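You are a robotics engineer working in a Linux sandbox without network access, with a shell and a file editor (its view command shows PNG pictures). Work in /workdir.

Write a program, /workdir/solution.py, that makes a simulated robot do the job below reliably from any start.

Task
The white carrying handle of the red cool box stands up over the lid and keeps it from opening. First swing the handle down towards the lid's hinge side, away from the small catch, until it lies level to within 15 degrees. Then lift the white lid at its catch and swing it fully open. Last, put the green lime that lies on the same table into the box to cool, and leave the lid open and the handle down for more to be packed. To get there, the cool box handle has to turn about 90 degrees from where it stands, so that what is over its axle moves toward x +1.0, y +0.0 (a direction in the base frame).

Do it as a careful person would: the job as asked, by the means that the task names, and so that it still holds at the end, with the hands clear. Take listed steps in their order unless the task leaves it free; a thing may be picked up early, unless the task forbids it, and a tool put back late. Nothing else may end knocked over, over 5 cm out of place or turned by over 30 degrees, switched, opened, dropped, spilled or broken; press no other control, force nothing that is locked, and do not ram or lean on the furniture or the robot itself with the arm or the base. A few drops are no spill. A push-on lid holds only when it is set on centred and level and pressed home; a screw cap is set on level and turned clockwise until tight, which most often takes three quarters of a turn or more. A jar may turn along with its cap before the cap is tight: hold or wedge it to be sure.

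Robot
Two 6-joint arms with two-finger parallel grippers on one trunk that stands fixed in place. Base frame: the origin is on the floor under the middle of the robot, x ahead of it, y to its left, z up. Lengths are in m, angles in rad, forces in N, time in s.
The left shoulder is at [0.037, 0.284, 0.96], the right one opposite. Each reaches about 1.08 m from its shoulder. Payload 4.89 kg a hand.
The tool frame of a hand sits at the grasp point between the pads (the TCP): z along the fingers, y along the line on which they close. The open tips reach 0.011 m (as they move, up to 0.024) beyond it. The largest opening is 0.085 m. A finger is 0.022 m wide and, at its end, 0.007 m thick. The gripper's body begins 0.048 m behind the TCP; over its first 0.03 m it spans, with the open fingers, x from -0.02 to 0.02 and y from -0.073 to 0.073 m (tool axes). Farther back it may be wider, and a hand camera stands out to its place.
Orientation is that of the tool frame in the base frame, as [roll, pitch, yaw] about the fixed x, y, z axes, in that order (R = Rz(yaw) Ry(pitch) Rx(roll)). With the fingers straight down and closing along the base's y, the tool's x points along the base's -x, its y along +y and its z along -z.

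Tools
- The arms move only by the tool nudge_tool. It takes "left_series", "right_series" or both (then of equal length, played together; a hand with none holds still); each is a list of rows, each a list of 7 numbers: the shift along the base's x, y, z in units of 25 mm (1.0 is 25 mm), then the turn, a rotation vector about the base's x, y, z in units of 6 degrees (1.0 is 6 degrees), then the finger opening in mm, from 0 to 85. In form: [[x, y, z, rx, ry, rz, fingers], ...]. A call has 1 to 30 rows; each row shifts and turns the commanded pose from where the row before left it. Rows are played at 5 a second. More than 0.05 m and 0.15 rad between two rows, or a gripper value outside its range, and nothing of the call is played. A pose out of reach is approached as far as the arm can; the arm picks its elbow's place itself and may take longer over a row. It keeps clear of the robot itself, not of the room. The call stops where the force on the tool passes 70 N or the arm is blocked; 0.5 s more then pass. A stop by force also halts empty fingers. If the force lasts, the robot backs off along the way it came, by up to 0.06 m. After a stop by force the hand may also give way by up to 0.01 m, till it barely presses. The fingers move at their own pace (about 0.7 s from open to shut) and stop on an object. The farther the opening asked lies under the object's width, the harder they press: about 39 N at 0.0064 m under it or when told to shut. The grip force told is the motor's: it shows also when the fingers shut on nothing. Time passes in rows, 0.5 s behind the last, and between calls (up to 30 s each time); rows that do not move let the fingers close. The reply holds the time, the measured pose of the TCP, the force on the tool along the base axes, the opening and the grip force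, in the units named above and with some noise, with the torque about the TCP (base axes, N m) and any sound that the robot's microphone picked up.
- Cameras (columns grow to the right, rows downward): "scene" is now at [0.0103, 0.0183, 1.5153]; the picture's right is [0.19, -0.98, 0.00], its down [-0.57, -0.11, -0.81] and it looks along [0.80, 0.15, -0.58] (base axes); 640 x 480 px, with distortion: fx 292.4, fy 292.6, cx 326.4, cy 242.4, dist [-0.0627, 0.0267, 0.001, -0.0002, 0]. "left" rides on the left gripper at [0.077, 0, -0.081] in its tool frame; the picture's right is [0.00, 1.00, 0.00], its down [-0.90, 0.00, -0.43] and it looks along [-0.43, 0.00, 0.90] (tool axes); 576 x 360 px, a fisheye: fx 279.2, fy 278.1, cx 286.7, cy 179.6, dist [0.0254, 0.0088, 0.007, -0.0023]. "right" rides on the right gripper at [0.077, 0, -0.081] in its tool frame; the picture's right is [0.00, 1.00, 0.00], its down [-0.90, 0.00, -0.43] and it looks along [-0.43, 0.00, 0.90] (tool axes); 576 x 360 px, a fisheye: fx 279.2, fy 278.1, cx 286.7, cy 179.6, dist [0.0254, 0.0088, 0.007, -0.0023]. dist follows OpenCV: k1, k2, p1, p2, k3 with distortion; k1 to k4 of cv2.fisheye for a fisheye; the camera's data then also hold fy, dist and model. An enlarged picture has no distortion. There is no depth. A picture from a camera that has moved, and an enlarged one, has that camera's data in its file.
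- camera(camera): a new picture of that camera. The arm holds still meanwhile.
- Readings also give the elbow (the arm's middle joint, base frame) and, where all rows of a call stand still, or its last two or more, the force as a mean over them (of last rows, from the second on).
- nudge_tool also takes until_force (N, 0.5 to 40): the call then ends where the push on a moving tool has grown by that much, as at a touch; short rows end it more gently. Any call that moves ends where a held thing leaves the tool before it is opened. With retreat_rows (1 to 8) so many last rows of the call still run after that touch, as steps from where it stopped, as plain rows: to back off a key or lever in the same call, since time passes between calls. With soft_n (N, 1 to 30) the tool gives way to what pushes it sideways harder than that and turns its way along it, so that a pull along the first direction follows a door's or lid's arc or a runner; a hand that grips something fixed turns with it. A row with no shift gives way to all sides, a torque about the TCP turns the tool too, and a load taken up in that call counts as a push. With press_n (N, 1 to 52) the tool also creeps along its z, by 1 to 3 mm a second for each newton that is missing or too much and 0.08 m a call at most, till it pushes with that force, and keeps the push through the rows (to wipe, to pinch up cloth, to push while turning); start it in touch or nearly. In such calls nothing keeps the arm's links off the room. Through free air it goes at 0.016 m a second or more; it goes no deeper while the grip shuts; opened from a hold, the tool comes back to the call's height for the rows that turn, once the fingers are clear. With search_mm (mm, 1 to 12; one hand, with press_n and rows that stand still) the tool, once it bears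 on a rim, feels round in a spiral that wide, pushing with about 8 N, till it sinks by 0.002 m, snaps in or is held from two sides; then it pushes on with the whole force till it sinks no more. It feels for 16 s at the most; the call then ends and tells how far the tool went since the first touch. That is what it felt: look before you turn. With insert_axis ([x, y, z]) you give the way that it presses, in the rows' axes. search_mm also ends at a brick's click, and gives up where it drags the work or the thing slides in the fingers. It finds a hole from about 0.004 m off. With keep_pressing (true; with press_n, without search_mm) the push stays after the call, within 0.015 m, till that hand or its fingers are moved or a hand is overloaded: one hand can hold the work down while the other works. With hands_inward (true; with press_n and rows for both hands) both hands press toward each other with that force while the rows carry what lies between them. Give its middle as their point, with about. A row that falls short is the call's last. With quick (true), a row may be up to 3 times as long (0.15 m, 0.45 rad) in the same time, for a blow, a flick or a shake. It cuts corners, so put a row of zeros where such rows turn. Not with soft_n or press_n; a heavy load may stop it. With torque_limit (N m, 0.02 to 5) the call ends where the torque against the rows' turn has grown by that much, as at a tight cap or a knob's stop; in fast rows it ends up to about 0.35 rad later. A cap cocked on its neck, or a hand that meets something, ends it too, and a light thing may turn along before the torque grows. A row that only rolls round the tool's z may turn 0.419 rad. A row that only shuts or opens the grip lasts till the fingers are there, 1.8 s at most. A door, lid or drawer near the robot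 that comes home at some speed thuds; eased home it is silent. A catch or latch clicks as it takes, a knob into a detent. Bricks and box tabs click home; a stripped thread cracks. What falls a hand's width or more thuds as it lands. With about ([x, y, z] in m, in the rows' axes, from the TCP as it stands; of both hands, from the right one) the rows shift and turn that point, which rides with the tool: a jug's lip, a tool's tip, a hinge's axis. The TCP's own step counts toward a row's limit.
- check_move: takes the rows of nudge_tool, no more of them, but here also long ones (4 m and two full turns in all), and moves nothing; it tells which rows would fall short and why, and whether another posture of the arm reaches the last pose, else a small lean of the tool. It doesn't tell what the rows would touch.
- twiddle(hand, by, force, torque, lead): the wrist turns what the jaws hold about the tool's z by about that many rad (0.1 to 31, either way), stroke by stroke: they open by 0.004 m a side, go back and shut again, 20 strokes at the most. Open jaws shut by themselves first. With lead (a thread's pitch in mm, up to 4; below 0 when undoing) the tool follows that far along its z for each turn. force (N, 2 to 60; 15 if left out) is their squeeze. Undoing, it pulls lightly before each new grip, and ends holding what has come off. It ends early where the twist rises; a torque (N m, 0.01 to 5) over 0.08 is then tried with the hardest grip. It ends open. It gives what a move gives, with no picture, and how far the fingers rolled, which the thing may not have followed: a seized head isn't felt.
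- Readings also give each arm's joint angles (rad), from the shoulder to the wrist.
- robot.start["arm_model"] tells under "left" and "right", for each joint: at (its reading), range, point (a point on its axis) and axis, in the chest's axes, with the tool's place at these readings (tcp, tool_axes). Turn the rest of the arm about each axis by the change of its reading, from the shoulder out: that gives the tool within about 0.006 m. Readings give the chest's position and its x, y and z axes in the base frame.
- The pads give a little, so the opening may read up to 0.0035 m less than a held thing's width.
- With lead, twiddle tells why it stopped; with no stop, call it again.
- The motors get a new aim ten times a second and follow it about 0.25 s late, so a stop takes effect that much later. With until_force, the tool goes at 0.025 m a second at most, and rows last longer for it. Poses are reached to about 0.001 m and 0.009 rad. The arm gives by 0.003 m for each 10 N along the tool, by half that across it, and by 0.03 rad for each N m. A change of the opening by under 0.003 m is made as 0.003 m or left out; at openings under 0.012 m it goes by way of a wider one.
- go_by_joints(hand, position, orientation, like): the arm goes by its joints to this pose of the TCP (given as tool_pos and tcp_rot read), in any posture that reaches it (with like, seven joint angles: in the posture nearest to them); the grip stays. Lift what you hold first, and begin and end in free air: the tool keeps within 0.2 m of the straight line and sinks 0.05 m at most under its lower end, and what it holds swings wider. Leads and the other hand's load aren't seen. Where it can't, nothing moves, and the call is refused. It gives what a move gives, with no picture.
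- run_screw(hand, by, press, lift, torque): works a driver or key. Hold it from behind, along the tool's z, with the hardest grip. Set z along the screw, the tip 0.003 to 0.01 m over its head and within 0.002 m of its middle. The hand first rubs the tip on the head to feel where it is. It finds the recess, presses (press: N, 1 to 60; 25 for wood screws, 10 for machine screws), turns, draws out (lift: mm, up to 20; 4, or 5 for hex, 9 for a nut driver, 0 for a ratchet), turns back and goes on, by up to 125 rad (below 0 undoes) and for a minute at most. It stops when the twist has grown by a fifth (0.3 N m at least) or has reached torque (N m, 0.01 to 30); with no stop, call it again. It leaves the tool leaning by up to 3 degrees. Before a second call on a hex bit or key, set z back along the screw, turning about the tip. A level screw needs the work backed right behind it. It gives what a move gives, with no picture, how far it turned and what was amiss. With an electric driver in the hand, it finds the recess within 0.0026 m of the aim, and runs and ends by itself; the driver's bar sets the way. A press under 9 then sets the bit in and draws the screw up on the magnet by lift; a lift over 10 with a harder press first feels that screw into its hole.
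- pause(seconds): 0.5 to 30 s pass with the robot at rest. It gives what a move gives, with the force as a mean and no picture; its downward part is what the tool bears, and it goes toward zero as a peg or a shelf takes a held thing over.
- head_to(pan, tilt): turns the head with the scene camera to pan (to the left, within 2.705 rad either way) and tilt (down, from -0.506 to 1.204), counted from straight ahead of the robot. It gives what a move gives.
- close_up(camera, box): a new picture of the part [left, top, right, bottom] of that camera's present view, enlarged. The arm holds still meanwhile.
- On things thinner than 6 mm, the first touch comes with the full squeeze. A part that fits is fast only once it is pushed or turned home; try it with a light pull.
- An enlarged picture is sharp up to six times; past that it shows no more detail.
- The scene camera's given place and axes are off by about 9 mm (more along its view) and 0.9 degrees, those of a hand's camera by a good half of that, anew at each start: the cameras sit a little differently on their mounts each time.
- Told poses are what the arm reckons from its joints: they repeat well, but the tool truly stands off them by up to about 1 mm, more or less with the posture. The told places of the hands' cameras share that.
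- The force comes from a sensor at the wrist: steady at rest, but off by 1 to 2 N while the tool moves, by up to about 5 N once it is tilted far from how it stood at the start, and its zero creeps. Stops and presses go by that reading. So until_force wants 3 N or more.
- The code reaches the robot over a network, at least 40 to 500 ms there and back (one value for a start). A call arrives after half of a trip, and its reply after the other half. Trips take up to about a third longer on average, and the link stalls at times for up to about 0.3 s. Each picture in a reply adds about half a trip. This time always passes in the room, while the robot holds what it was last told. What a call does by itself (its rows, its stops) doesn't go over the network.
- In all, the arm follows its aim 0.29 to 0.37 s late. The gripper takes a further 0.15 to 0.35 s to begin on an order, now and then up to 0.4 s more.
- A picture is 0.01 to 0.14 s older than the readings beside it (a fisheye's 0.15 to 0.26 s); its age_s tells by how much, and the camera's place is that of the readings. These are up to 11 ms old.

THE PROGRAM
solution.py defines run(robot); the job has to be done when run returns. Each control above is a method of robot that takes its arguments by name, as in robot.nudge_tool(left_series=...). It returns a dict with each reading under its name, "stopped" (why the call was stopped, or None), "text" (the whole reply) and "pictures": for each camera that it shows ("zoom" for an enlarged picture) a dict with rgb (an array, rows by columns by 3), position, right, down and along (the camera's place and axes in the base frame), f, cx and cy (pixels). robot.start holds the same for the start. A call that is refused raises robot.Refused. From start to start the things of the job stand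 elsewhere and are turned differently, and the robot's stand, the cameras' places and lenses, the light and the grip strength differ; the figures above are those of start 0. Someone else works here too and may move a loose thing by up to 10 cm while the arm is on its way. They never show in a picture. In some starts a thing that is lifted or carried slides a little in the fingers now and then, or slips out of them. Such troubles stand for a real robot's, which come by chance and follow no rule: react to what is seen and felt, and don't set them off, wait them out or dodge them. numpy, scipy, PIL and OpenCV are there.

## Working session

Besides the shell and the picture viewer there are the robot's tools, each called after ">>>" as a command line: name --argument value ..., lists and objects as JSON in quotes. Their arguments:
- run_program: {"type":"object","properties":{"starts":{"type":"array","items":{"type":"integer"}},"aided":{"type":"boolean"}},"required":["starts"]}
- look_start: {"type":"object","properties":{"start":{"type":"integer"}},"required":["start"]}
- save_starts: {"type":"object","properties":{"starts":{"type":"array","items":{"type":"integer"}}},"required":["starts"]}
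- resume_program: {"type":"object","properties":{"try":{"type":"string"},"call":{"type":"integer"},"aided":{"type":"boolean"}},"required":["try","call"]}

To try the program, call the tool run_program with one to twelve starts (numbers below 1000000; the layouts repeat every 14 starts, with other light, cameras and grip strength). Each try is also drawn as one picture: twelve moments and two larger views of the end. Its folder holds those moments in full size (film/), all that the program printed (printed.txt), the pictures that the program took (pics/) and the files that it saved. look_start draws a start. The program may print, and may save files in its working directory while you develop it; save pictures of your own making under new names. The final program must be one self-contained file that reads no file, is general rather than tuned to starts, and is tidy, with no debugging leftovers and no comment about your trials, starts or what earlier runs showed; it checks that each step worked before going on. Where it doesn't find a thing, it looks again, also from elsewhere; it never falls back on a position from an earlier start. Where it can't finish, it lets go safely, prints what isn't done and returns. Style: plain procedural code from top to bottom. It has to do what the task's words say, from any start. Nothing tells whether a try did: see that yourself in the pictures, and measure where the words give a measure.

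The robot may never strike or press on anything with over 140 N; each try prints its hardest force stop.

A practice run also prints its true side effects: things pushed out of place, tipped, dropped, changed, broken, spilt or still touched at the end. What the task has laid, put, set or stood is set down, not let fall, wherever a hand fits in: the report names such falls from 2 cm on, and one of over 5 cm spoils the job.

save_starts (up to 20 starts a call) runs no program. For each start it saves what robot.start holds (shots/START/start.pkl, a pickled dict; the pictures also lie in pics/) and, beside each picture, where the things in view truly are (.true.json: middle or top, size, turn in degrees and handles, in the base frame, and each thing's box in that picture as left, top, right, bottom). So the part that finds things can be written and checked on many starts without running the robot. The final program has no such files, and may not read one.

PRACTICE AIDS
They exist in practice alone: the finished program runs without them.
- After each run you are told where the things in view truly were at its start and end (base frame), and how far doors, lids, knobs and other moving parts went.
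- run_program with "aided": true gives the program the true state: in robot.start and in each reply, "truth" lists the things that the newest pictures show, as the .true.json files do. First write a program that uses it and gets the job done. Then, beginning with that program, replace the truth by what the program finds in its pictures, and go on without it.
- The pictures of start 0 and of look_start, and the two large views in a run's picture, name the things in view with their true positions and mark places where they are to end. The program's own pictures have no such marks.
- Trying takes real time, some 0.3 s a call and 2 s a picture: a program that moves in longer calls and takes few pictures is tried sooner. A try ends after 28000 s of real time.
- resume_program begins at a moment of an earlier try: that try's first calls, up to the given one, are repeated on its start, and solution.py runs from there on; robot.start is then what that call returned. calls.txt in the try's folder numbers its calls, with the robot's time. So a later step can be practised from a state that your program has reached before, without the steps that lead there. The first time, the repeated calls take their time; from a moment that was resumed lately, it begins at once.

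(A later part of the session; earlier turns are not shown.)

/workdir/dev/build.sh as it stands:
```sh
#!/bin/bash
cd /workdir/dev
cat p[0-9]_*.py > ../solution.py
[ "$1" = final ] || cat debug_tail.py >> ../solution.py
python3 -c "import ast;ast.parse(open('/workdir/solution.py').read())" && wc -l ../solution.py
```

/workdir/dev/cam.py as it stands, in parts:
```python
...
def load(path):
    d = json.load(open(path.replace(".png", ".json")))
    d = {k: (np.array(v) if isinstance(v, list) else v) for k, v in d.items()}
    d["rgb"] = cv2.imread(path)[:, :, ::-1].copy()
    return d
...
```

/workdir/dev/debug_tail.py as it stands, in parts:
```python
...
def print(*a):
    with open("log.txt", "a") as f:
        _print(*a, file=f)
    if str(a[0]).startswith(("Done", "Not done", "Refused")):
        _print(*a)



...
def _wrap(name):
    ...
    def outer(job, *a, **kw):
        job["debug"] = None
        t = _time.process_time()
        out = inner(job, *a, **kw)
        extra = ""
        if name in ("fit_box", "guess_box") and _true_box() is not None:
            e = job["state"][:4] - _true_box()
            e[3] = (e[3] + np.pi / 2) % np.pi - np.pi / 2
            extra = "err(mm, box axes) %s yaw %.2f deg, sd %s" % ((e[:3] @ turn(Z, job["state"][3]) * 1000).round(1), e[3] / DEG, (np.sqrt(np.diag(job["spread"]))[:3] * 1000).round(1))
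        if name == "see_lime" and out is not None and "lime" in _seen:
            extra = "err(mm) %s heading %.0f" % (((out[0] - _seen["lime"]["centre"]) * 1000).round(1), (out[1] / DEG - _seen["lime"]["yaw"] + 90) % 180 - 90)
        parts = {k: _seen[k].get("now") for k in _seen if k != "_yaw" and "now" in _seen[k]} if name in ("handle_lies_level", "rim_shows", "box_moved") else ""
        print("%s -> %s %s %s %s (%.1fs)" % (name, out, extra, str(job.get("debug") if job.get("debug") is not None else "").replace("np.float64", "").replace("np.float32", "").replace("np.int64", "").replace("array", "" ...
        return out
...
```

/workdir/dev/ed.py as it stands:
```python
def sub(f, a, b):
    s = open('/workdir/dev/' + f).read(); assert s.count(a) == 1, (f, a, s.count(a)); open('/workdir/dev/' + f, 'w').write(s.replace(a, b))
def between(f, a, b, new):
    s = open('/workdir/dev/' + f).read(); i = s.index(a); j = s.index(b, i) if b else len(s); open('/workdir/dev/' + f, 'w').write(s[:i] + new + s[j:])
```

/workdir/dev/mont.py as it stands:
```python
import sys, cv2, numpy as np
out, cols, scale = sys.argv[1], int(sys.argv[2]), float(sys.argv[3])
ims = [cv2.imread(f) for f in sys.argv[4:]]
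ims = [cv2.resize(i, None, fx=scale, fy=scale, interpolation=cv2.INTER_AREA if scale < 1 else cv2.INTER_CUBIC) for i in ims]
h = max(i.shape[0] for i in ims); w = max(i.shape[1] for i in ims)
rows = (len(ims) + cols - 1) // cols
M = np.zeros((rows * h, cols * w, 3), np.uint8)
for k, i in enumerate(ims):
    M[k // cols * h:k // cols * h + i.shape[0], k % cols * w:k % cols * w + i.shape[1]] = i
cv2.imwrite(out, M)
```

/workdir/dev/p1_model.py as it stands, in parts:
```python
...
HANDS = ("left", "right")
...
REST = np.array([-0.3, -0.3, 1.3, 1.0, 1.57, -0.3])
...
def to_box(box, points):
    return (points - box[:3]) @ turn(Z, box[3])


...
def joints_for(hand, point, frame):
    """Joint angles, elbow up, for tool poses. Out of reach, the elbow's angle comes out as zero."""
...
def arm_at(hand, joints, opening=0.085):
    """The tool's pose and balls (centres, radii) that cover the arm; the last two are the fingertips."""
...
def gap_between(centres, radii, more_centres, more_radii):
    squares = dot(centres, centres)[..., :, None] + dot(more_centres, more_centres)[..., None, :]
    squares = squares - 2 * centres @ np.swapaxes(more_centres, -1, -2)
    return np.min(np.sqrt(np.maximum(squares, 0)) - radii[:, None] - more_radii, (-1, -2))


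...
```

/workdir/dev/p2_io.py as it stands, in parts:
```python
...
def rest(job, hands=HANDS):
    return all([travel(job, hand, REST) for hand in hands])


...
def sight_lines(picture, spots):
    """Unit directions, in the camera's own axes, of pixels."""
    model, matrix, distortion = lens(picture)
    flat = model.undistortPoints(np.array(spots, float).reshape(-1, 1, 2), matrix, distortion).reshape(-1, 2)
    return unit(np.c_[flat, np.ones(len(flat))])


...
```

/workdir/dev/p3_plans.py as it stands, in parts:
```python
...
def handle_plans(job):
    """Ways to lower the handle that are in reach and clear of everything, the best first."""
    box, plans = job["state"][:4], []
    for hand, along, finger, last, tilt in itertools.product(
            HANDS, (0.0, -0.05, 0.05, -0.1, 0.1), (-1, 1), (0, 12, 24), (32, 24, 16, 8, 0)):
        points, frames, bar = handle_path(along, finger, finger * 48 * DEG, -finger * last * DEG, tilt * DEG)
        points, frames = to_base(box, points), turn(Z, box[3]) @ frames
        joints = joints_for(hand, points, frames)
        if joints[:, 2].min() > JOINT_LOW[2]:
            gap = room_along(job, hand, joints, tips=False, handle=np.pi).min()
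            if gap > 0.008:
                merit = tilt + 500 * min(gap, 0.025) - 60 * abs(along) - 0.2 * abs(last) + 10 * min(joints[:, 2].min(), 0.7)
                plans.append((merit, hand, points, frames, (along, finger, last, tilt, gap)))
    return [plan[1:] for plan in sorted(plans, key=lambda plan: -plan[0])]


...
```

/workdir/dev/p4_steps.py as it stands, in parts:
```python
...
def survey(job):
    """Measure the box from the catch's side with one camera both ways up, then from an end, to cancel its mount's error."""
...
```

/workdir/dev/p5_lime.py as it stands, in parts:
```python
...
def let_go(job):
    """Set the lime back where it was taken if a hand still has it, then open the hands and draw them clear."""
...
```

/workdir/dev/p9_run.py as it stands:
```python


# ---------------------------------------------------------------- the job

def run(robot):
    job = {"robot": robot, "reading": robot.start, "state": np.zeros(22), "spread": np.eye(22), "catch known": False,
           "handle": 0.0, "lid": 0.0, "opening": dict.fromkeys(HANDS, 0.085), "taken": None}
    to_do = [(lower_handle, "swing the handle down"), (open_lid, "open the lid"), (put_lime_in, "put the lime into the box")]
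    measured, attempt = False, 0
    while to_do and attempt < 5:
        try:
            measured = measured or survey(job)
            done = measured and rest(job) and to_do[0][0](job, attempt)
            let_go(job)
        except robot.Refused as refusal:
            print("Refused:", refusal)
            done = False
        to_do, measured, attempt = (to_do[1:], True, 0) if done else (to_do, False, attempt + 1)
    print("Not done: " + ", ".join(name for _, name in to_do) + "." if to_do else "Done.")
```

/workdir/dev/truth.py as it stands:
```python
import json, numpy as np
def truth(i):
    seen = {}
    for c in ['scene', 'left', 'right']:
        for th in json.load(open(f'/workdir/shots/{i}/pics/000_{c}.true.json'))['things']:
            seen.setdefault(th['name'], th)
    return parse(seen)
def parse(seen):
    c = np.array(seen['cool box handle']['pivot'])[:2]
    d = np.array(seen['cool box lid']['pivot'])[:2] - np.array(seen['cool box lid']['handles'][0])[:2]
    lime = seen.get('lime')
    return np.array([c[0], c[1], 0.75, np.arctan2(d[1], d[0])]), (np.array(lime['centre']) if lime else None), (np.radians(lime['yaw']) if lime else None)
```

View /workdir/runs/017_start18/film.png

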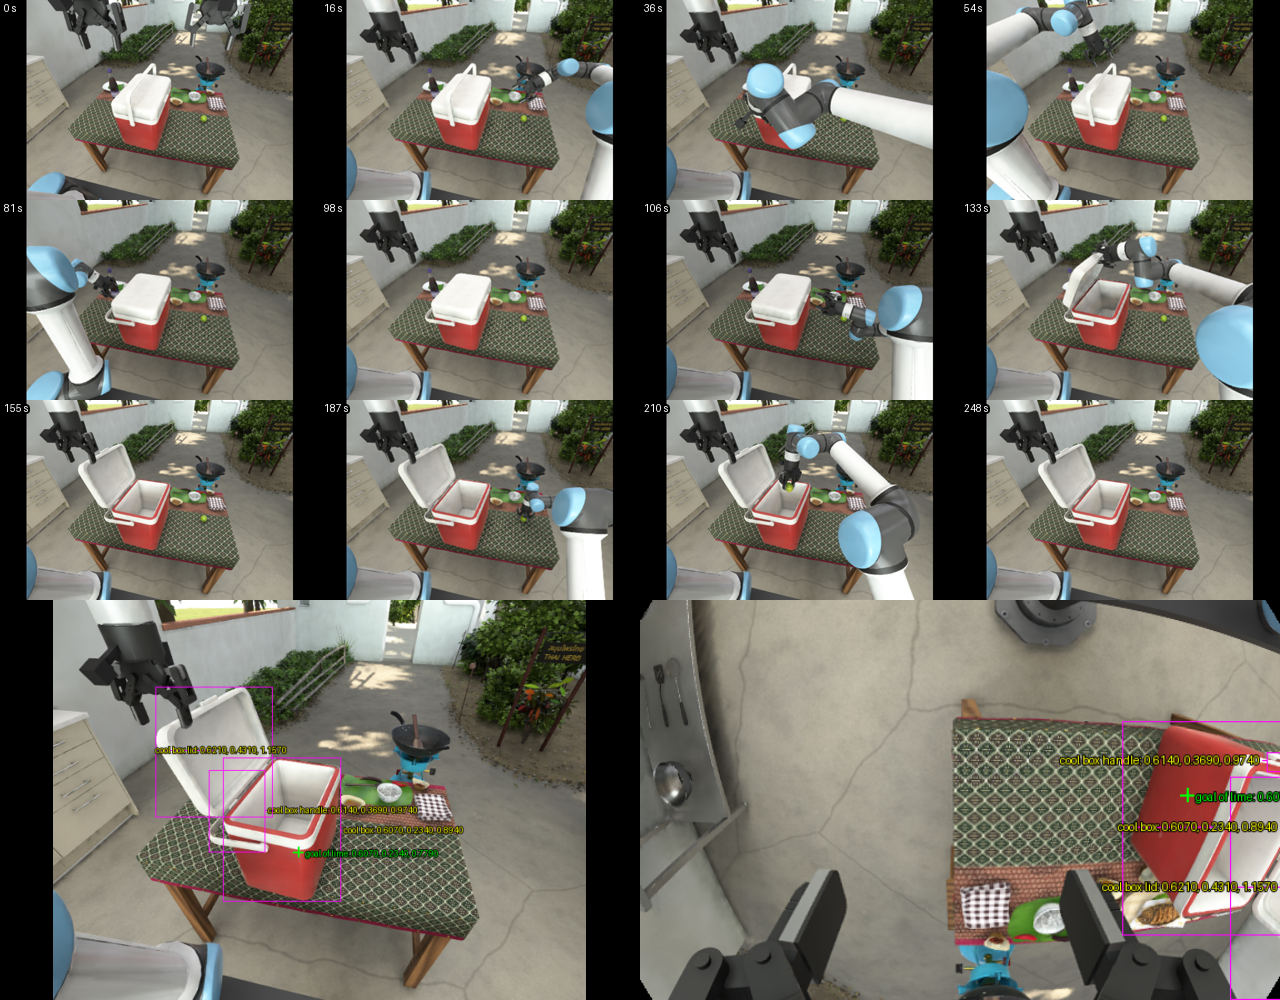

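```bash
cd /workdir/dev; python3 - <<'EOF'
import json, glob, numpy as np, collections
from truth import truth
names = collections.Counter()
for i in range(14):
    box = truth(i)[0]; seen = {}
    for f in glob.glob('../shots/*/pics/*.true.json'):
        if int(f.split('/')[2]) % 14 == i:
            for th in json.load(open(f))['things']: seen[th['name']] = th; names[th['name']] += 1
    print(i, box.round(3), {k: (v.get('centre'), v.get('size')) for k, v in seen.items() if 'cool' not in k and k != 'lime'})
print(names)
EOF
python3 mont.py /tmp/m.png 3 0.85 ../runs/017_start{2,8,12,5,10,6}/film/*04*
```

```text
0 [ 0.576  0.192  0.75  -0.015] {}
1 [0.556 0.207 0.75  0.192] {}
2 [0.665 0.171 0.75  0.34 ] {}
3 [ 0.531  0.143  0.75  -0.261] {}
4 [0.606 0.228 0.75  1.496] {}
5 [0.619 0.232 0.75  0.011] {}
6 [0.623 0.193 0.75  0.266] {}
7 [ 0.55   0.008  0.75  -0.015] {}
8 [0.641 0.234 0.75  0.336] {}
9 [ 0.586  0.215  0.75  -0.03 ] {}
10 [0.578 0.268 0.75  0.285] {}
11 [ 0.503  0.157  0.75  -0.397] {}
12 [0.598 0.291 0.75  0.437] {}
13 [ 0.488  0.036  0.75  -0.25 ] {}
Counter({'cool box handle': 102, 'cool box lid': 102, 'lime': 102, 'cool box': 102})
```

```bash
cd /workdir; ls runs/017_start2/film; cat dev/mont.py
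```

```text
00_0s.png
01_12s.png
02_24s.png
03_37s.png
04_66s.png
05_86s.png
06_91s.png
07_118s.png
08_137s.png
09_162s.png
10_174s.png
11_208s.png
import sys, cv2, numpy as np
out, cols, scale = sys.argv[1], int(sys.argv[2]), float(sys.argv[3])
ims = [cv2.imread(f) for f in sys.argv[4:]]
ims = [cv2.resize(i, None, fx=scale, fy=scale, interpolation=cv2.INTER_AREA if scale < 1 else cv2.INTER_CUBIC) for i in ims]
h = max(i.shape[0] for i in ims); w = max(i.shape[1] for i in ims)
rows = (len(ims) + cols - 1) // cols
M = np.zeros((rows * h, cols * w, 3), np.uint8)
for k, i in enumerate(ims):
    M[k // cols * h:k // cols * h + i.shape[0], k % cols * w:k % cols * w + i.shape[1]] = i
cv2.imwrite(out, M)
```

```bash
cd /workdir/dev; python3 mont.py /tmp/m.png 3 0.85 ../runs/017_start{2,8,12,5,10,1}/film/11_*
```

```text
(no output)
```

View /tmp/m.png

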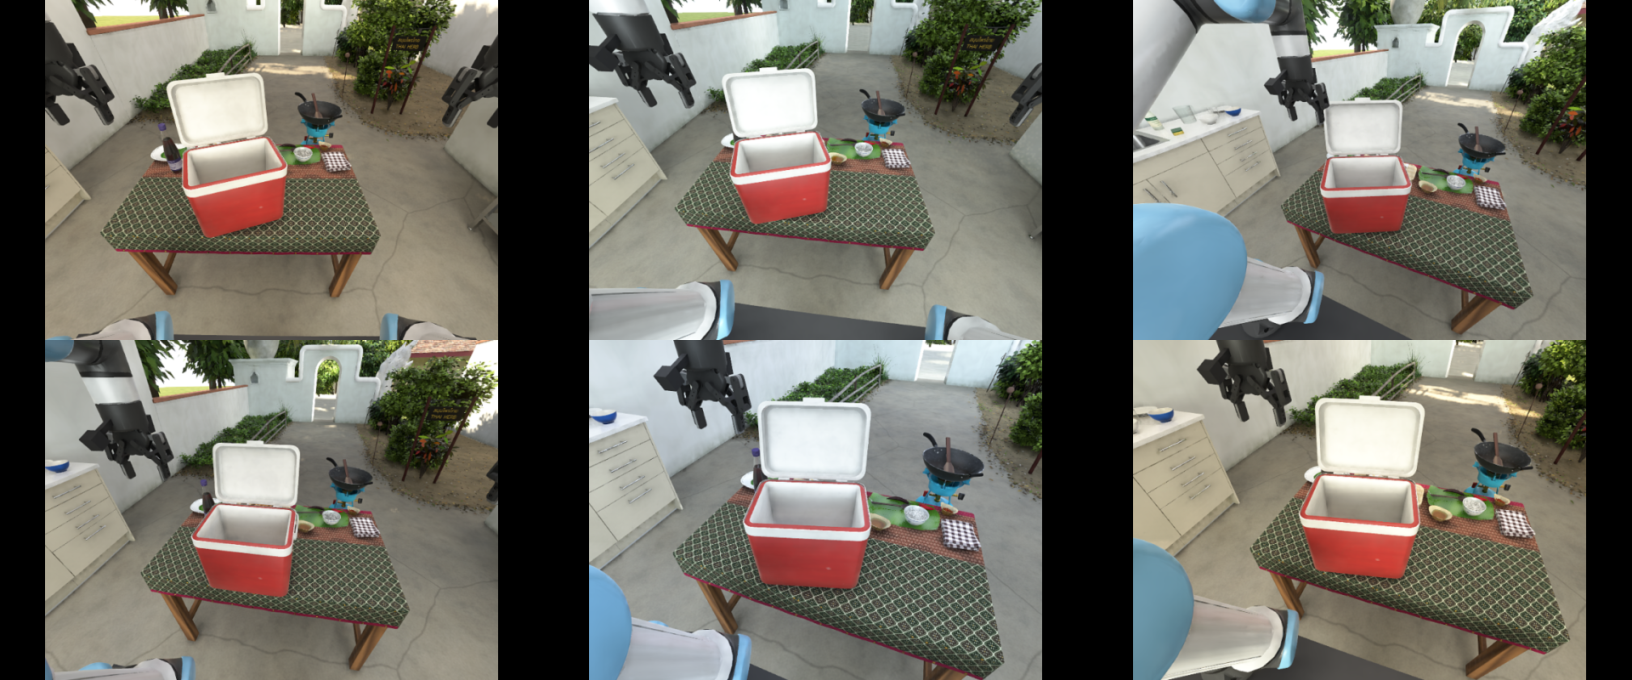

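```bash
cd /workdir/dev; cat > t_bottle.py <<'EOF'
for f in ('p1_model.py', 'p2_io.py', 'p3_plans.py'): exec(open(f).read())
import json, glob, pickle
from truth import truth
np.set_printoptions(precision=3, suppress=True, linewidth=200)
B = {}
for i in range(14):
    box = truth(i)[0]; found = []
    for f in glob.glob('../runs/01[567]_start*/pics/*.png'):
        if int(f.split('_start')[1].split('/')[0]) % 14 != i or 'zoom' in f: continue
        im = cv2.imread(f); hsv = cv2.cvtColor(cv2.GaussianBlur(im, (0, 0), 1), cv2.COLOR_BGR2HSV)
        m = ((hsv[..., 0] > 119) & (hsv[..., 0] < 140) & (hsv[..., 1] > 90) & (hsv[..., 2] > 70)).astype(np.uint8)
        n, lab, st, cen = cv2.connectedComponentsWithStats(m)
        d = json.load(open(f[:-3] + 'json'))
        for k in range(1, n):
            if st[k, 4] > 15:
                line = sight_lines(d, [cen[k]])[0] @ np.array([d['right'], d['down'], d['along']])
                if line[2] < -0.25:
                    p = np.array(d['position']) + line * (1.034 - d['position'][2]) / line[2]
                    if 0.7 < p[0] < 1.05 and 0.3 < p[1] < 0.7: found.append(p)
    found = np.array(found)
    if len(found):
        k = np.argmax([(np.linalg.norm(found - p, axis=1) < 0.02).sum() for p in found]); near = found[np.linalg.norm(found - found[k], axis=1) < 0.02]
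        B[i] = near.mean(0)
        print(i, len(found), len(near), B[i], 'in box frame', to_box(box, B[i]))
pickle.dump(B, open('/tmp/bottle.pkl', 'wb'))
EOF
python3 t_bottle.py; cat ../runs/017_start2/pics/000_left.json | head -c 600
```

```text
0 13 8 [0.854 0.61  1.034] in box frame [0.272 0.422 0.284]
1 6 6 [0.847 0.461 1.034] in box frame [0.334 0.193 0.284]
2 4 4 [0.937 0.571 1.034] in box frame [0.39  0.287 0.284]
3 21 11 [0.84  0.474 1.034] in box frame [0.213 0.4   0.284]
4 31 21 [0.861 0.616 1.034] in box frame [ 0.405 -0.225  0.284]
5 9 9 [0.933 0.569 1.034] in box frame [0.318 0.334 0.284]
6 19 11 [0.879 0.51  1.034] in box frame [0.33  0.239 0.284]
7 21 21 [0.836 0.368 1.034] in box frame [0.281 0.364 0.284]
8 8 4 [0.932 0.562 1.034] in box frame [0.383 0.214 0.284]
10 12 8 [0.877 0.646 1.034] in box frame [0.393 0.279 0.284]
11 17 17 [0.79  0.521 1.034] in box frame [0.124 0.447 0.284]
12 7 5 [0.871 0.564 1.034] in box frame [0.363 0.131 0.284]
13 13 12 [0.786 0.409 1.034] in box frame [0.197 0.435 0.284]
{"position": [0.2389, 0.226, 1.4979], "right": [0.0002, 1.0, 0.0015], "down": [0.9031, -0.0009, 0.4294], "along": [0.4294, 0.0013, -0.9031], "f": 279.2, "cx": 286.7, "cy": 179.6, "fy": 278.1, "dist": [0.0254, 0.0088, 0.007, -0.0023], "model": "fisheye", "age_s": 0.246}
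```

```bash
cd /workdir/dev; cat > t_bottle2.py <<'EOF'
for f in ('p1_model.py', 'p2_io.py', 'p3_plans.py'): exec(open(f).read())
import json, glob, pickle
from truth import truth
np.set_printoptions(precision=3, suppress=True, linewidth=200)
B = pickle.load(open('/tmp/bottle.pkl', 'rb'))
def bgap(b, hand, joints):
    _, _, c, r = arm_at(hand, joints)
    balls = np.array([[*b[:2], z] for z in (1.025, 1.0, 0.97, 0.94, 0.9, 0.86)]); rad = np.array([0.017, 0.017, 0.025, 0.04, 0.04, 0.04])
    return gap_between(c, r, balls, rad).min()
for i, b in B.items():
    box = truth(i)[0]
    job = {"state": np.r_[box, np.zeros(18)], "lid": 0, "handle": 0, "reading": {h + "_joint angles": np.insert(REST, 2, 0) for h in HANDS}}
    P = handle_plans(job)
    print(i, [(h[0], info[0], round(bgap(b, h, joints_for(h, p, f)), 3)) for h, p, f, info in P[:8]])
EOF
python3 t_bottle2.py | sed 's/np.float64//g'
```

```text
0 [('l', 0.0, (0.293)), ('l', 0.0, (0.294)), ('l', -0.05, (0.343)), ('l', -0.1, (0.385)), ('l', 0.0, (0.294)), ('l', -0.05, (0.344)), ('l', -0.1, (0.39))]
1 [('l', 0.05, (0.07)), ('l', 0.1, (0.038)), ('l', 0.0, (0.112)), ('l', 0.05, (0.083)), ('l', -0.05, (0.148)), ('l', 0.1, (0.047)), ('l', 0.0, (0.115)), ('l', -0.05, (0.151))]
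2 [('l', 0.05, (0.184)), ('l', 0.1, (0.152)), ('l', 0.05, (0.173)), ('l', 0.05, (0.186)), ('l', 0.1, (0.157)), ('l', 0.05, (0.174))]
3 [('l', 0.1, (0.152)), ('l', -0.05, (0.316)), ('l', 0.1, (0.159)), ('l', -0.1, (0.363)), ('l', -0.05, (0.316)), ('l', 0.1, (0.168)), ('l', -0.1, (0.364))]
4 [('l', 0.0, (0.166)), ('l', 0.0, (0.166)), ('l', 0.05, (0.206)), ('l', -0.05, (0.128)), ('l', 0.05, (0.201)), ('l', -0.05, (0.121)), ('l', 0.0, (0.157)), ('l', 0.0, (0.155))]
5 [('l', -0.05, (0.268)), ('l', 0.0, (0.223)), ('l', -0.05, (0.269)), ('l', -0.1, (0.316))]
6 [('l', 0.1, (0.078)), ('l', 0.0, (0.145)), ('l', 0.05, (0.109)), ('l', 0.0, (0.137)), ('l', 0.1, (0.081)), ('l', 0.0, (0.147)), ('l', 0.0, (0.138)), ('l', 0.05, (0.111))]
7 [('l', 0.05, (0.191)), ('r', -0.05, (0.327)), ('l', 0.1, (0.144)), ('r', -0.1, (0.376)), ('r', -0.05, (0.329)), ('l', 0.05, (0.192)), ('r', -0.05, (0.329)), ('l', 0.05, (0.189))]
8 [('l', 0.1, (0.078)), ('l', 0.0, (0.165)), ('l', 0.05, (0.13)), ('l', 0.0, (0.152)), ('l', 0.1, (0.086)), ('l', 0.0, (0.166)), ('l', 0.05, (0.137)), ('l', 0.0, (0.154))]
10 [('l', 0.05, (0.169)), ('l', 0.0, (0.21)), ('l', 0.05, (0.175)), ('l', -0.05, (0.249)), ('l', 0.0, (0.215)), ('l', -0.05, (0.254)), ('l', 0.05, (0.181)), ('l', 0.1, (0.146))]
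11 [('r', -0.1, (0.462)), ('l', 0.05, (0.228)), ('r', -0.1, (0.461)), ('r', -0.1, (0.464)), ('l', 0.05, (0.224)), ('r', -0.1, (0.461)), ('l', 0.1, (0.195)), ('l', 0.1, (0.191))]
12 [('l', 0.05, (0.033)), ('l', 0.1, (-0.005)), ('l', 0.0, (0.086)), ('l', 0.05, (0.043)), ('l', 0.1, (0.005)), ('l', 0.0, (0.093)), ('l', -0.05, (0.112)), ('l', -0.05, (0.124))]
13 [('r', -0.1, (0.441)), ('r', -0.1, (0.442)), ('r', -0.05, (0.391)), ('r', -0.1, (0.441)), ('r', -0.05, (0.392)), ('r', -0.1, (0.442)), ('r', 0.0, (0.342)), ('r', -0.05, (0.392))]
```

```bash
cd /workdir/dev; python3 - <<'EOF'
from ed import *
sub('p3_plans.py', '- 60 * abs(along)', '- 5000 * along**2')
sub('t_bottle2.py', "(h[0], info[0], round(bgap(b, h, joints_for(h, p, f)), 3)) for h, p, f, info in P[:8]", "(h[0], *info[:4], round(info[4], 3), round(bgap(b, h, joints_for(h, p, f)), 3)) for h, p, f, info in P[:4]")
EOF
python3 t_bottle2.py | sed 's/np.float64//g'
```

```text
0 [('l', 0.0, 1, 0, 16, (0.013), (0.293)), ('l', 0.0, 1, 0, 8, (0.018), (0.294)), ('l', 0.0, 1, 0, 0, (0.01), (0.294)), ('l', -0.05, 1, 0, 8, (0.018), (0.343))]
1 [('l', 0.0, 1, 0, 16, (0.02), (0.112)), ('l', 0.05, 1, 0, 24, (0.02), (0.07)), ('l', 0.0, 1, 0, 8, (0.018), (0.115)), ('l', 0.05, 1, 0, 16, (0.02), (0.083))]
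2 [('l', 0.05, 1, 0, 8, (0.018), (0.184)), ('l', 0.05, 1, 12, 8, (0.016), (0.173)), ('l', 0.05, 1, 0, 0, (0.01), (0.186)), ('l', 0.05, 1, 12, 0, (0.013), (0.174))]
3 [('l', -0.05, 1, 0, 8, (0.018), (0.316)), ('l', -0.05, 1, 0, 0, (0.01), (0.316)), ('l', 0.1, -1, 0, 16, (0.02), (0.152)), ('l', 0.1, -1, 0, 8, (0.018), (0.159))]
4 [('l', 0.0, 1, 0, 32, (0.02), (0.166)), ('l', 0.0, -1, 0, 32, (0.02), (0.166)), ('l', 0.0, 1, 12, 32, (0.018), (0.157)), ('l', 0.0, -1, 12, 32, (0.018), (0.155))]
5 [('l', 0.0, 1, 0, 0, (0.01), (0.223)), ('l', -0.05, 1, 0, 8, (0.014), (0.268)), ('l', -0.05, 1, 0, 0, (0.01), (0.269)), ('l', -0.1, 1, 0, 0, (0.01), (0.316))]
6 [('l', 0.0, 1, 0, 8, (0.018), (0.145)), ('l', 0.0, 1, 12, 8, (0.016), (0.137)), ('l', 0.05, 1, 0, 8, (0.018), (0.109)), ('l', 0.0, 1, 0, 0, (0.01), (0.147))]
7 [('l', 0.05, 1, 0, 8, (0.018), (0.191)), ('r', -0.05, -1, 0, 8, (0.018), (0.327)), ('r', -0.05, -1, 12, 8, (0.016), (0.329)), ('l', 0.05, 1, 0, 0, (0.01), (0.192))]
8 [('l', 0.0, 1, 0, 8, (0.018), (0.165)), ('l', 0.0, 1, 12, 8, (0.016), (0.152)), ('l', 0.05, 1, 0, 8, (0.018), (0.13)), ('l', 0.0, 1, 0, 0, (0.01), (0.166))]
10 [('l', 0.0, 1, 0, 16, (0.02), (0.21)), ('l', 0.05, 1, 0, 24, (0.02), (0.169)), ('l', 0.0, 1, 0, 8, (0.018), (0.215)), ('l', 0.05, 1, 0, 16, (0.02), (0.175))]
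11 [('l', 0.05, -1, 0, 24, (0.02), (0.228)), ('l', 0.0, -1, 0, 8, (0.018), (0.255)), ('l', 0.05, -1, 0, 16, (0.02), (0.224)), ('l', 0.0, -1, 0, 0, (0.01), (0.253))]
12 [('l', 0.0, 1, 0, 16, (0.02), (0.086)), ('l', 0.05, 1, 0, 24, (0.018), (0.033)), ('l', 0.0, 1, 0, 8, (0.018), (0.093)), ('l', 0.0, 1, 12, 8, (0.016), (0.092))]
13 [('r', 0.0, -1, 0, 16, (0.02), (0.342)), ('r', 0.0, -1, 24, 24, (0.013), (0.345)), ('r', -0.05, -1, 0, 24, (0.02), (0.391)), ('r', 0.0, -1, 12, 16, (0.017), (0.343))]
```

```bash
cd /workdir/dev; python3 - <<'EOF'
from ed import *
sub('p3_plans.py', '- 5000 * along**2', '- 3500 * along**2')
between('p9_run.py', '    measured, attempt = False, 0', '    print("Not done', '''    attempt = 0
    while to_do and attempt < 5:
        try:
            done = survey(job) and rest(job) and to_do[0][0](job, attempt)
            let_go(job)
        except robot.Refused as refusal:
            print("Refused:", refusal)
            done = False
        to_do, attempt = (to_do[1:], 0) if done else (to_do, attempt + 1)
''')
EOF
cat > sum.sh <<'EOF'
#!/bin/bash
# one-screen summary of runs
for r in "$@"; do echo "== $r: $(grep -c '^guess_box' $r/log.txt) surveys, $(grep -c 'look_at -> None' $r/log.txt) no-look; $(grep -E 'touch error|release' $r/log.txt | sed -E 's/(\.[0-9]{4})[0-9]+/\1/g; s/touch error/T/; s/release/R/' | tr '\n' ' ')"
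grep -E "stopped|leant|check_move|\['|box_moved -> True|see_lime -> None|-> False" $r/log.txt | grep -vE "until_force': 3.5.*force on the tool changed|box_moved -> False" | sed -E 's/the force on the tool changed by as much as was asked.*the /FORCE /; s/np.float64//g' | cut -c1-${W:-260}; done
EOF
chmod +x sum.sh; ./build.sh
```

```text
1064 ../solution.py
```

>>> run_program --starts '[14,15,16,17,19,20,21,22,23,25,26,32]' --aided true

```text
start 14: the program ran to its end; ended at 308 s after 142 calls; force stops 0; side effects: none; picture: runs/018_start14/film.png
truly, at the start (base frame, m): cool box handle middle [0.576, 0.195, 1.124], turned to 0.0 degrees (shut -96.0, open 96.0); cool box lid middle [0.575, 0.192, 1.075], turned to -0.0 degrees (shut 0.0, open 105.0); lime middle [0.654, -0.297, 0.773], turned -150.0 degrees; cool box middle [0.576, 0.192, 0.894], turned -91.0 degrees
truly, at the end (base frame, m): cool box handle middle [0.712, 0.192, 0.974], turned to -96.0 degrees (shut -96.0, open 96.0); cool box lid middle [0.774, 0.189, 1.157], turned to 105.0 degrees (shut 0.0, open 105.0); lime middle [0.547, 0.203, 0.8], turned 48.0 degrees; cool box middle [0.576, 0.192, 0.894], turned -91.0 degrees
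truly, parts that move: cool box handle turns from -96 (shut) to 96 (open) degrees: 0 at the start, -96 to 0 on the way, -96 at the end; cool box lid turns from 0 (shut) to 105 (open) degrees: -0 at the start, -0 to 105 on the way, 105 at the end
Done.

start 15: the program ran to its end; ended at 249 s after 136 calls; force stops 0; side effects: none; picture: runs/018_start15/film.png
truly, at the start (base frame, m): cool box handle middle [0.556, 0.21, 1.124], turned to 0.0 degrees (shut -96.0, open 96.0); cool box lid middle [0.555, 0.207, 1.075], turned to -0.0 degrees (shut 0.0, open 105.0); lime middle [0.761, -0.291, 0.773], turned -129.0 degrees; cool box middle [0.556, 0.207, 0.894], turned -79.0 degrees
truly, at the end (base frame, m): cool box handle middle [0.689, 0.235, 0.974], turned to -96.0 degrees (shut -96.0, open 96.0); cool box lid middle [0.751, 0.245, 1.157], turned to 105.0 degrees (shut 0.0, open 105.0); lime middle [0.492, 0.206, 0.799], turned -6.0 degrees; cool box middle [0.556, 0.207, 0.894], turned -79.0 degrees
truly, parts that move: cool box handle turns from -96 (shut) to 96 (open) degrees: 0 at the start, -96 to 0 on the way, -96 at the end; cool box lid turns from 0 (shut) to 105 (open) degrees: -0 at the start, -0 to 105 on the way, 105 at the end
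Done.

start 16: the program ran to its end; ended at 261 s after 139 calls; force stops 0; side effects: none; picture: runs/018_start16/film.png
truly, at the start (base frame, m): cool box handle middle [0.664, 0.173, 1.124], turned to 0.0 degrees (shut -96.0, open 96.0); cool box lid middle [0.664, 0.171, 1.075], turned to -0.0 degrees (shut 0.0, open 105.0); lime middle [0.564, -0.3, 0.773], turned 84.0 degrees; cool box middle [0.665, 0.171, 0.894], turned -71.0 degrees
truly, at the end (base frame, m): cool box handle middle [0.793, 0.219, 0.974], turned to -96.0 degrees (shut -96.0, open 96.0); cool box lid middle [0.853, 0.237, 1.157], turned to 105.0 degrees (shut 0.0, open 105.0); lime middle [0.638, 0.139, 0.8], turned 69.0 degrees; cool box middle [0.666, 0.171, 0.894], turned -71.0 degrees
truly, parts that move: cool box handle turns from -96 (shut) to 96 (open) degrees: 0 at the start, -96 to 0 on the way, -96 at the end; cool box lid turns from 0 (shut) to 105 (open) degrees: -0 at the start, -0 to 105 on the way, 105 at the end
Done.

start 17: the program ran to its end; ended at 331 s after 145 calls; force stops 0; side effects: none; picture: runs/018_start17/film.png
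truly, at the start (base frame, m): cool box handle middle [0.532, 0.145, 1.124], turned to 0.0 degrees (shut -96.0, open 96.0); cool box lid middle [0.53, 0.143, 1.075], turned to -0.0 degrees (shut 0.0, open 105.0); lime middle [0.637, -0.129, 0.773], turned 64.0 degrees; cool box middle [0.531, 0.143, 0.894], turned -105.0 degrees
truly, at the end (base frame, m): cool box handle middle [0.663, 0.111, 0.974], turned to -96.0 degrees (shut -96.0, open 96.0); cool box lid middle [0.723, 0.092, 1.157], turned to 105.0 degrees (shut 0.0, open 105.0); lime middle [0.499, 0.147, 0.799], turned 153.0 degrees; cool box middle [0.531, 0.143, 0.894], turned -105.0 degrees
truly, parts that move: cool box handle turns from -96 (shut) to 96 (open) degrees: 0 at the start, -96 to 0 on the way, -96 at the end; cool box lid turns from 0 (shut) to 105 (open) degrees: -0 at the start, -0 to 105 on the way, 105 at the end
Done.

start 19: the program ran to its end; ended at 318 s after 141 calls; force stops 0; side effects: none; picture: runs/018_start19/film.png
truly, at the start (base frame, m): cool box handle middle [0.619, 0.235, 1.124], turned to 0.0 degrees (shut -96.0, open 96.0); cool box lid middle [0.618, 0.232, 1.075], turned to -0.0 degrees (shut 0.0, open 105.0); lime middle [0.566, -0.144, 0.773], turned 38.0 degrees; cool box middle [0.619, 0.232, 0.894], turned -89.0 degrees
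truly, at the end (base frame, m): cool box handle middle [0.755, 0.236, 0.974], turned to -96.0 degrees (shut -96.0, open 96.0); cool box lid middle [0.817, 0.234, 1.157], turned to 105.0 degrees (shut 0.0, open 105.0); lime middle [0.599, 0.168, 0.799], turned 135.0 degrees; cool box middle [0.619, 0.232, 0.894], turned -89.0 degrees
truly, parts that move: cool box handle turns from -96 (shut) to 96 (open) degrees: 0 at the start, -96 to 0 on the way, -96 at the end; cool box lid turns from 0 (shut) to 105 (open) degrees: -0 at the start, -0 to 105 on the way, 105 at the end
Done.

start 20: the program ran to its end; ended at 301 s after 135 calls; force stops 0; side effects: none; picture: runs/018_start20/film.png
truly, at the start (base frame, m): cool box handle middle [0.622, 0.195, 1.124], turned to 0.0 degrees (shut -96.0, open 96.0); cool box lid middle [0.622, 0.193, 1.075], turned to -0.0 degrees (shut 0.0, open 105.0); lime middle [0.569, -0.195, 0.773], turned 131.0 degrees; cool box middle [0.623, 0.193, 0.894], turned -75.0 degrees
truly, at the end (base frame, m): cool box handle middle [0.754, 0.231, 0.974], turned to -96.0 degrees (shut -96.0, open 96.0); cool box lid middle [0.815, 0.245, 1.157], turned to 105.0 degrees (shut 0.0, open 105.0); lime middle [0.608, 0.162, 0.799], turned -58.0 degrees; cool box middle [0.624, 0.193, 0.894], turned -75.0 degrees
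truly, parts that move: cool box handle turns from -96 (shut) to 96 (open) degrees: 0 at the start, -96 to 0 on the way, -96 at the end; cool box lid turns from 0 (shut) to 105 (open) degrees: -0 at the start, -0 to 105 on the way, 105 at the end
Done.

start 21: the program ran to its end; ended at 281 s after 141 calls; force stops 0; side effects: none; picture: runs/018_start21/film.png
truly, at the start (base frame, m): cool box handle middle [0.55, 0.011, 1.124], turned to 0.0 degrees (shut -96.0, open 96.0); cool box lid middle [0.549, 0.008, 1.075], turned to -0.0 degrees (shut 0.0, open 105.0); lime middle [0.548, -0.289, 0.773], turned -177.0 degrees; cool box middle [0.55, 0.008, 0.894], turned -91.0 degrees
truly, at the end (base frame, m): cool box handle middle [0.686, 0.009, 0.974], turned to -96.0 degrees (shut -96.0, open 96.0); cool box lid middle [0.748, 0.006, 1.157], turned to 105.0 degrees (shut 0.0, open 105.0); lime middle [0.524, 0.025, 0.799], turned -75.0 degrees; cool box middle [0.55, 0.008, 0.894], turned -91.0 degrees
truly, parts that move: cool box handle turns from -96 (shut) to 96 (open) degrees: 0 at the start, -96 to 0 on the way, -96 at the end; cool box lid turns from 0 (shut) to 105 (open) degrees: -0 at the start, -0 to 105 on the way, 105 at the end
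Done.

start 22: the program ran to its end; ended at 256 s after 139 calls; force stops 0; side effects: none; picture: runs/018_start22/film.png
truly, at the start (base frame, m): cool box handle middle [0.64, 0.236, 1.124], turned to 0.0 degrees (shut -96.0, open 96.0); cool box lid middle [0.64, 0.234, 1.075], turned to -0.0 degrees (shut 0.0, open 105.0); lime middle [0.555, -0.325, 0.773], turned 59.0 degrees; cool box middle [0.641, 0.234, 0.894], turned -71.0 degrees
truly, at the end (base frame, m): cool box handle middle [0.769, 0.282, 0.974], turned to -96.0 degrees (shut -96.0, open 96.0); cool box lid middle [0.829, 0.3, 1.157], turned to 105.0 degrees (shut 0.0, open 105.0); lime middle [0.61, 0.21, 0.799], turned 101.0 degrees; cool box middle [0.642, 0.234, 0.894], turned -71.0 degrees
truly, parts that move: cool box handle turns from -96 (shut) to 96 (open) degrees: 0 at the start, -96 to 0 on the way, -96 at the end; cool box lid turns from 0 (shut) to 105 (open) degrees: -0 at the start, -0 to 105 on the way, 105 at the end
Done.

start 23: the program ran to its end; ended at 269 s after 141 calls; force stops 0; side effects: none; picture: runs/018_start23/film.png
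truly, at the start (base frame, m): cool box handle middle [0.586, 0.218, 1.124], turned to 0.0 degrees (shut -96.0, open 96.0); cool box lid middle [0.585, 0.215, 1.075], turned to -0.0 degrees (shut 0.0, open 105.0); lime middle [0.476, -0.198, 0.773], turned 68.0 degrees; cool box middle [0.586, 0.215, 0.894], turned -92.0 degrees
truly, at the end (base frame, m): cool box handle middle [0.722, 0.213, 0.974], turned to -96.0 degrees (shut -96.0, open 96.0); cool box lid middle [0.784, 0.209, 1.157], turned to 105.0 degrees (shut 0.0, open 105.0); lime middle [0.553, 0.155, 0.799], turned 94.0 degrees; cool box middle [0.586, 0.215, 0.894], turned -92.0 degrees
truly, parts that move: cool box handle turns from -96 (shut) to 96 (open) degrees: 0 at the start, -96 to 0 on the way, -96 at the end; cool box lid turns from 0 (shut) to 105 (open) degrees: -0 at the start, -0 to 105 on the way, 105 at the end
Done.

start 25: the program ran to its end; ended at 275 s after 143 calls; force stops 0; side effects: none; picture: runs/018_start25/film.png
truly, at the start (base frame, m): cool box handle middle [0.504, 0.159, 1.124], turned to 0.0 degrees (shut -96.0, open 96.0); cool box lid middle [0.502, 0.157, 1.075], turned to -0.0 degrees (shut 0.0, open 105.0); lime middle [0.608, -0.182, 0.773], turned -79.0 degrees; cool box middle [0.503, 0.157, 0.894], turned -113.0 degrees
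truly, at the end (base frame, m): cool box handle middle [0.629, 0.107, 0.974], turned to -96.0 degrees (shut -96.0, open 96.0); cool box lid middle [0.686, 0.08, 1.157], turned to 105.0 degrees (shut 0.0, open 105.0); lime middle [0.472, 0.138, 0.799], turned -32.0 degrees; cool box middle [0.503, 0.157, 0.894], turned -113.0 degrees
truly, parts that move: cool box handle turns from -96 (shut) to 96 (open) degrees: 0 at the start, -96 to 0 on the way, -96 at the end; cool box lid turns from 0 (shut) to 105 (open) degrees: -0 at the start, -0 to 105 on the way, 105 at the end
Done.

start 26: the program ran to its end; ended at 253 s after 135 calls; force stops 0; side effects: none; picture: runs/018_start26/film.png
truly, at the start (base frame, m): cool box handle middle [0.597, 0.293, 1.124], turned to 0.0 degrees (shut -96.0, open 96.0); cool box lid middle [0.597, 0.291, 1.075], turned to -0.0 degrees (shut 0.0, open 105.0); lime middle [0.73, -0.165, 0.773], turned -60.0 degrees; cool box middle [0.598, 0.291, 0.894], turned -65.0 degrees
truly, at the end (base frame, m): cool box handle middle [0.72, 0.351, 0.974], turned to -96.0 degrees (shut -96.0, open 96.0); cool box lid middle [0.778, 0.375, 1.157], turned to 105.0 degrees (shut 0.0, open 105.0); cool box middle [0.598, 0.291, 0.894], turned -65.0 degrees
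truly, parts that move: cool box handle turns from -96 (shut) to 96 (open) degrees: 0 at the start, -96 to 0 on the way, -96 at the end; cool box lid turns from 0 (shut) to 105 (open) degrees: -0 at the start, -0 to 105 on the way, 105 at the end
Done.

start 32: the program ran to its end; ended at 401 s after 209 calls; force stops 0; side effects: none; picture: runs/018_start32/film.png
truly, at the start (base frame, m): cool box handle middle [0.603, 0.228, 1.124], turned to 0.0 degrees (shut -96.0, open 96.0); cool box lid middle [0.606, 0.227, 1.075], turned to -0.0 degrees (shut 0.0, open 105.0); lime middle [0.753, -0.18, 0.773], turned 166.0 degrees; cool box middle [0.606, 0.228, 0.894], turned -4.0 degrees
truly, at the end (base frame, m): cool box handle middle [0.614, 0.363, 0.974], turned to -96.0 degrees (shut -96.0, open 96.0); cool box lid middle [0.606, 0.227, 1.075], turned to -0.0 degrees (shut 0.0, open 105.0); lime middle [0.753, -0.18, 0.773], turned 166.0 degrees; cool box middle [0.606, 0.228, 0.894], turned -4.0 degrees
truly, parts that move: cool box handle turns from -96 (shut) to 96 (open) degrees: 0 at the start, -96 to 0 on the way, -96 at the end; cool box lid turns from 0 (shut) to 105 (open) degrees: -0 at the start, -0 to -0 on the way, -0 at the end
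Not done: swing the handle down, open the lid, put the lime into the box.
```

```bash
cd /workdir; dev/sum.sh runs/018_start*
```

```text
== runs/018_start14: 3 surveys, 0 no-look; T 0.0019 -0.0009 R 0.0001 [-0.0414  0.0162  0.0709] 
== runs/018_start15: 3 surveys, 0 no-look; T 0.0012 -0.0001 R -0.0004 [-0.0517  0.0196  0.0652] 
== runs/018_start16: 3 surveys, 0 no-look; T 0.0020 -0.0004 R 0.0056 [-0.029  -0.0292  0.0588] 
== runs/018_start17: 3 surveys, 0 no-look; T 0.0022 0.0001 R 0.0002 [-0.0381  0.0011  0.0613] 
== runs/018_start19: 3 surveys, 0 no-look; T 0.0015 -0.0014 R 0.0052 [-0.0221 -0.0587  0.0583] 
== runs/018_start20: 3 surveys, 0 no-look; T 0.0013 -0.0005 R 0.0067 [-0.0231 -0.0382  0.0599] 
== runs/018_start21: 3 surveys, 3 no-look; T 0.0013 -0.0012 R 0.0069 [-0.0192  0.0172  0.06  ] 
== runs/018_start22: 3 surveys, 0 no-look; T 0.0009 -0.0005 R 0.0080 [-0.0249 -0.0189  0.0611] 
== runs/018_start23: 3 surveys, 0 no-look; T 0.0019 -0.0005 R 0.0061 [-0.025  -0.0573  0.0592] 
== runs/018_start25: 3 surveys, 0 no-look; T 0.0031 -0.0007 R 0.0005 [-0.0262 -0.0096  0.0681] 
== runs/018_start26: 3 surveys, 0 no-look; T 0.0016 2.2995e-05 R 0.0003 [-0.0358 -0.0799  0.074 ] 
== runs/018_start32: 5 surveys, 14 no-look; 
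handle_lies_level -> False  (([ 0.,  0.,  0.,  0.,  0.,  0.,  0.,  0., nan, nan, nan, nan]), ([1., 1., 1., 1., 1., 1., 1., 1., 1., 1., 1., 1.])) {'cool box handle': -96.0, 'cool box lid': -0.0} (0.0s)
handle_lies_level -> False  (([ 0.,  0.,  0.,  0.,  0.,  0.,  0.,  0., nan, nan, nan, nan]), ([1., 1., 1., 1., 1., 1., 1., 1., 1., 1., 1., 1.])) {'cool box handle': -96.0, 'cool box lid': -0.0} (0.0s)
   t 145.1 left rows 23 {'until_force': 8} pos [0.5844, 0.4374, 0.9989] F [1.5, -1.0, 2.8] w 0.0855 g 0.1 stopped in row 15 (left hand): FORCE  
handle_lies_level -> False  (([ 0.,  0.,  0.,  0.,  0.,  0.,  0.,  0., nan, nan, nan, nan]), ([1., 1., 1., 1., 1., 1., 1., 1., 1., 1., 1., 1.])) {'cool box handle': -96.0, 'cool box lid': -0.0} (0.0s)
handle_lies_level -> False  (([ 0.,  0.,  0.,  0.,  0.,  0.,  0., nan, nan, nan, nan, nan]), ([1., 1., 1., 1., 1., 1., 1., 1., 1., 1., 1., 1.])) {'cool box handle': -96.0, 'cool box lid': -0.0} (0.0s)
   t 227.0 left rows 25 {'until_force': 8} pos [0.6611, 0.439, 0.9959] F [2.3, 0.5, 1.9] w 0.0855 g 0.2 stopped in row 17 (left hand): FORCE  
handle_lies_level -> False  (([ 0.,  0.,  0.,  0.,  0.,  0.,  0.,  0., nan, nan, nan, nan]), ([1., 1., 1., 1., 1., 1., 1., 1., 1., 1., 1., 1.])) {'cool box handle': -96.0, 'cool box lid': -0.0} (0.0s)
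handle_lies_level -> False  (([ 0.,  0.,  0.,  0.,  0.,  0.,  0., nan, nan, nan, nan, nan]), ([1., 1., 1., 1., 1., 1., 1., 1., 1., 1., 1., 1.])) {'cool box handle': -96.0, 'cool box lid': -0.0} (0.0s)
   t 303.1 left rows 25 {'until_force': 8} pos [0.5839, 0.444, 0.9965] F [1.3, 0.4, 1.2] w 0.0855 g 0.0 stopped in row 17 (left hand): FORCE  
handle_lies_level -> False  (([ 0.,  0.,  0.,  0.,  0.,  0.,  0., nan, nan, nan, nan, nan]), ([1., 1., 1., 1., 1., 1., 1., 1., 1., 1., 1., 1.])) {'cool box handle': -96.0, 'cool box lid': -0.0} (0.0s)
handle_lies_level -> False  (([ 0.,  0.,  0.,  0.,  0.,  0.,  0., nan, nan, nan, nan, nan]), ([1., 1., 1., 1., 1., 1., 1., 1., 1., 1., 1., 1.])) {'cool box handle': -96.0, 'cool box lid': -0.0} (0.0s)
   t 386.0 left rows 23 {'until_force': 8} pos [0.6599, 0.4291, 1.0] F [1.8, 1.9, 1.4] w 0.0861 g 0.9 stopped in row 15 (left hand): FORCE  
handle_lies_level -> False  (([ 0.,  0.,  0.,  0.,  0.,  0.,  0., nan, nan, nan, nan, nan]), ([1., 1., 1., 1., 1., 1., 1., 1., 1., 1., 1., 1.])) {'cool box handle': -96.0, 'cool box lid': -0.0} (0.0s)
```

```bash
cd /workdir; grep -nE "camera|close_up" runs/018_start32/calls.txt | head -20; ls runs/018_start32/pics/*png | head -24 | tr '\n' ' '
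```

```text
2:2 1.3 s camera
3:3 1.9 s camera
4:4 2.2 s camera
12:12 13.0 s camera
13:13 13.3 s camera
14:14 13.7 s camera
15:15 13.9 s close_up
19:19 21.3 s camera
24:24 31.6 s camera
30:30 44.0 s camera
31:31 44.2 s camera
39:39 78.7 s camera
43:43 83.2 s camera
44:44 84.0 s camera
45:45 84.3 s camera
49:49 90.1 s camera
50:50 90.3 s camera
54:54 97.7 s camera
59:59 108.0 s camera
65:65 118.4 s camera
runs/018_start32/pics/000_left.png runs/018_start32/pics/000_right.png runs/018_start32/pics/000_scene.png runs/018_start32/pics/002_scene.png runs/018_start32/pics/003_left.png runs/018_start32/pics/004_right.png runs/018_start32/pics/013_right.png runs/018_start32/pics/015_scene.png runs/018_start32/pics/016_right.png runs/018_start32/pics/017_zoom.png runs/018_start32/pics/022_right.png runs/018_start32/pics/028_right.png runs/018_start32/pics/036_scene.png runs/018_start32/pics/037_right.png runs/018_start32/pics/048_left.png runs/018_start32/pics/053_scene.png runs/018_start32/pics/054_left.png runs/018_start32/pics/055_right.png runs/018_start32/pics/060_right.png runs/018_start32/pics/061_scene.png runs/018_start32/pics/066_right.png runs/018_start32/pics/072_right.png runs/018_start32/pics/079_left.png runs/018_start32/pics/086_scene.png 
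```

```bash
cd /workdir; python3 dev/mont.py /tmp/m.png 2 1.2 runs/018_start32/pics/{048_left,053_scene,072_right,079_left}.png
```

```text
(no output)
```

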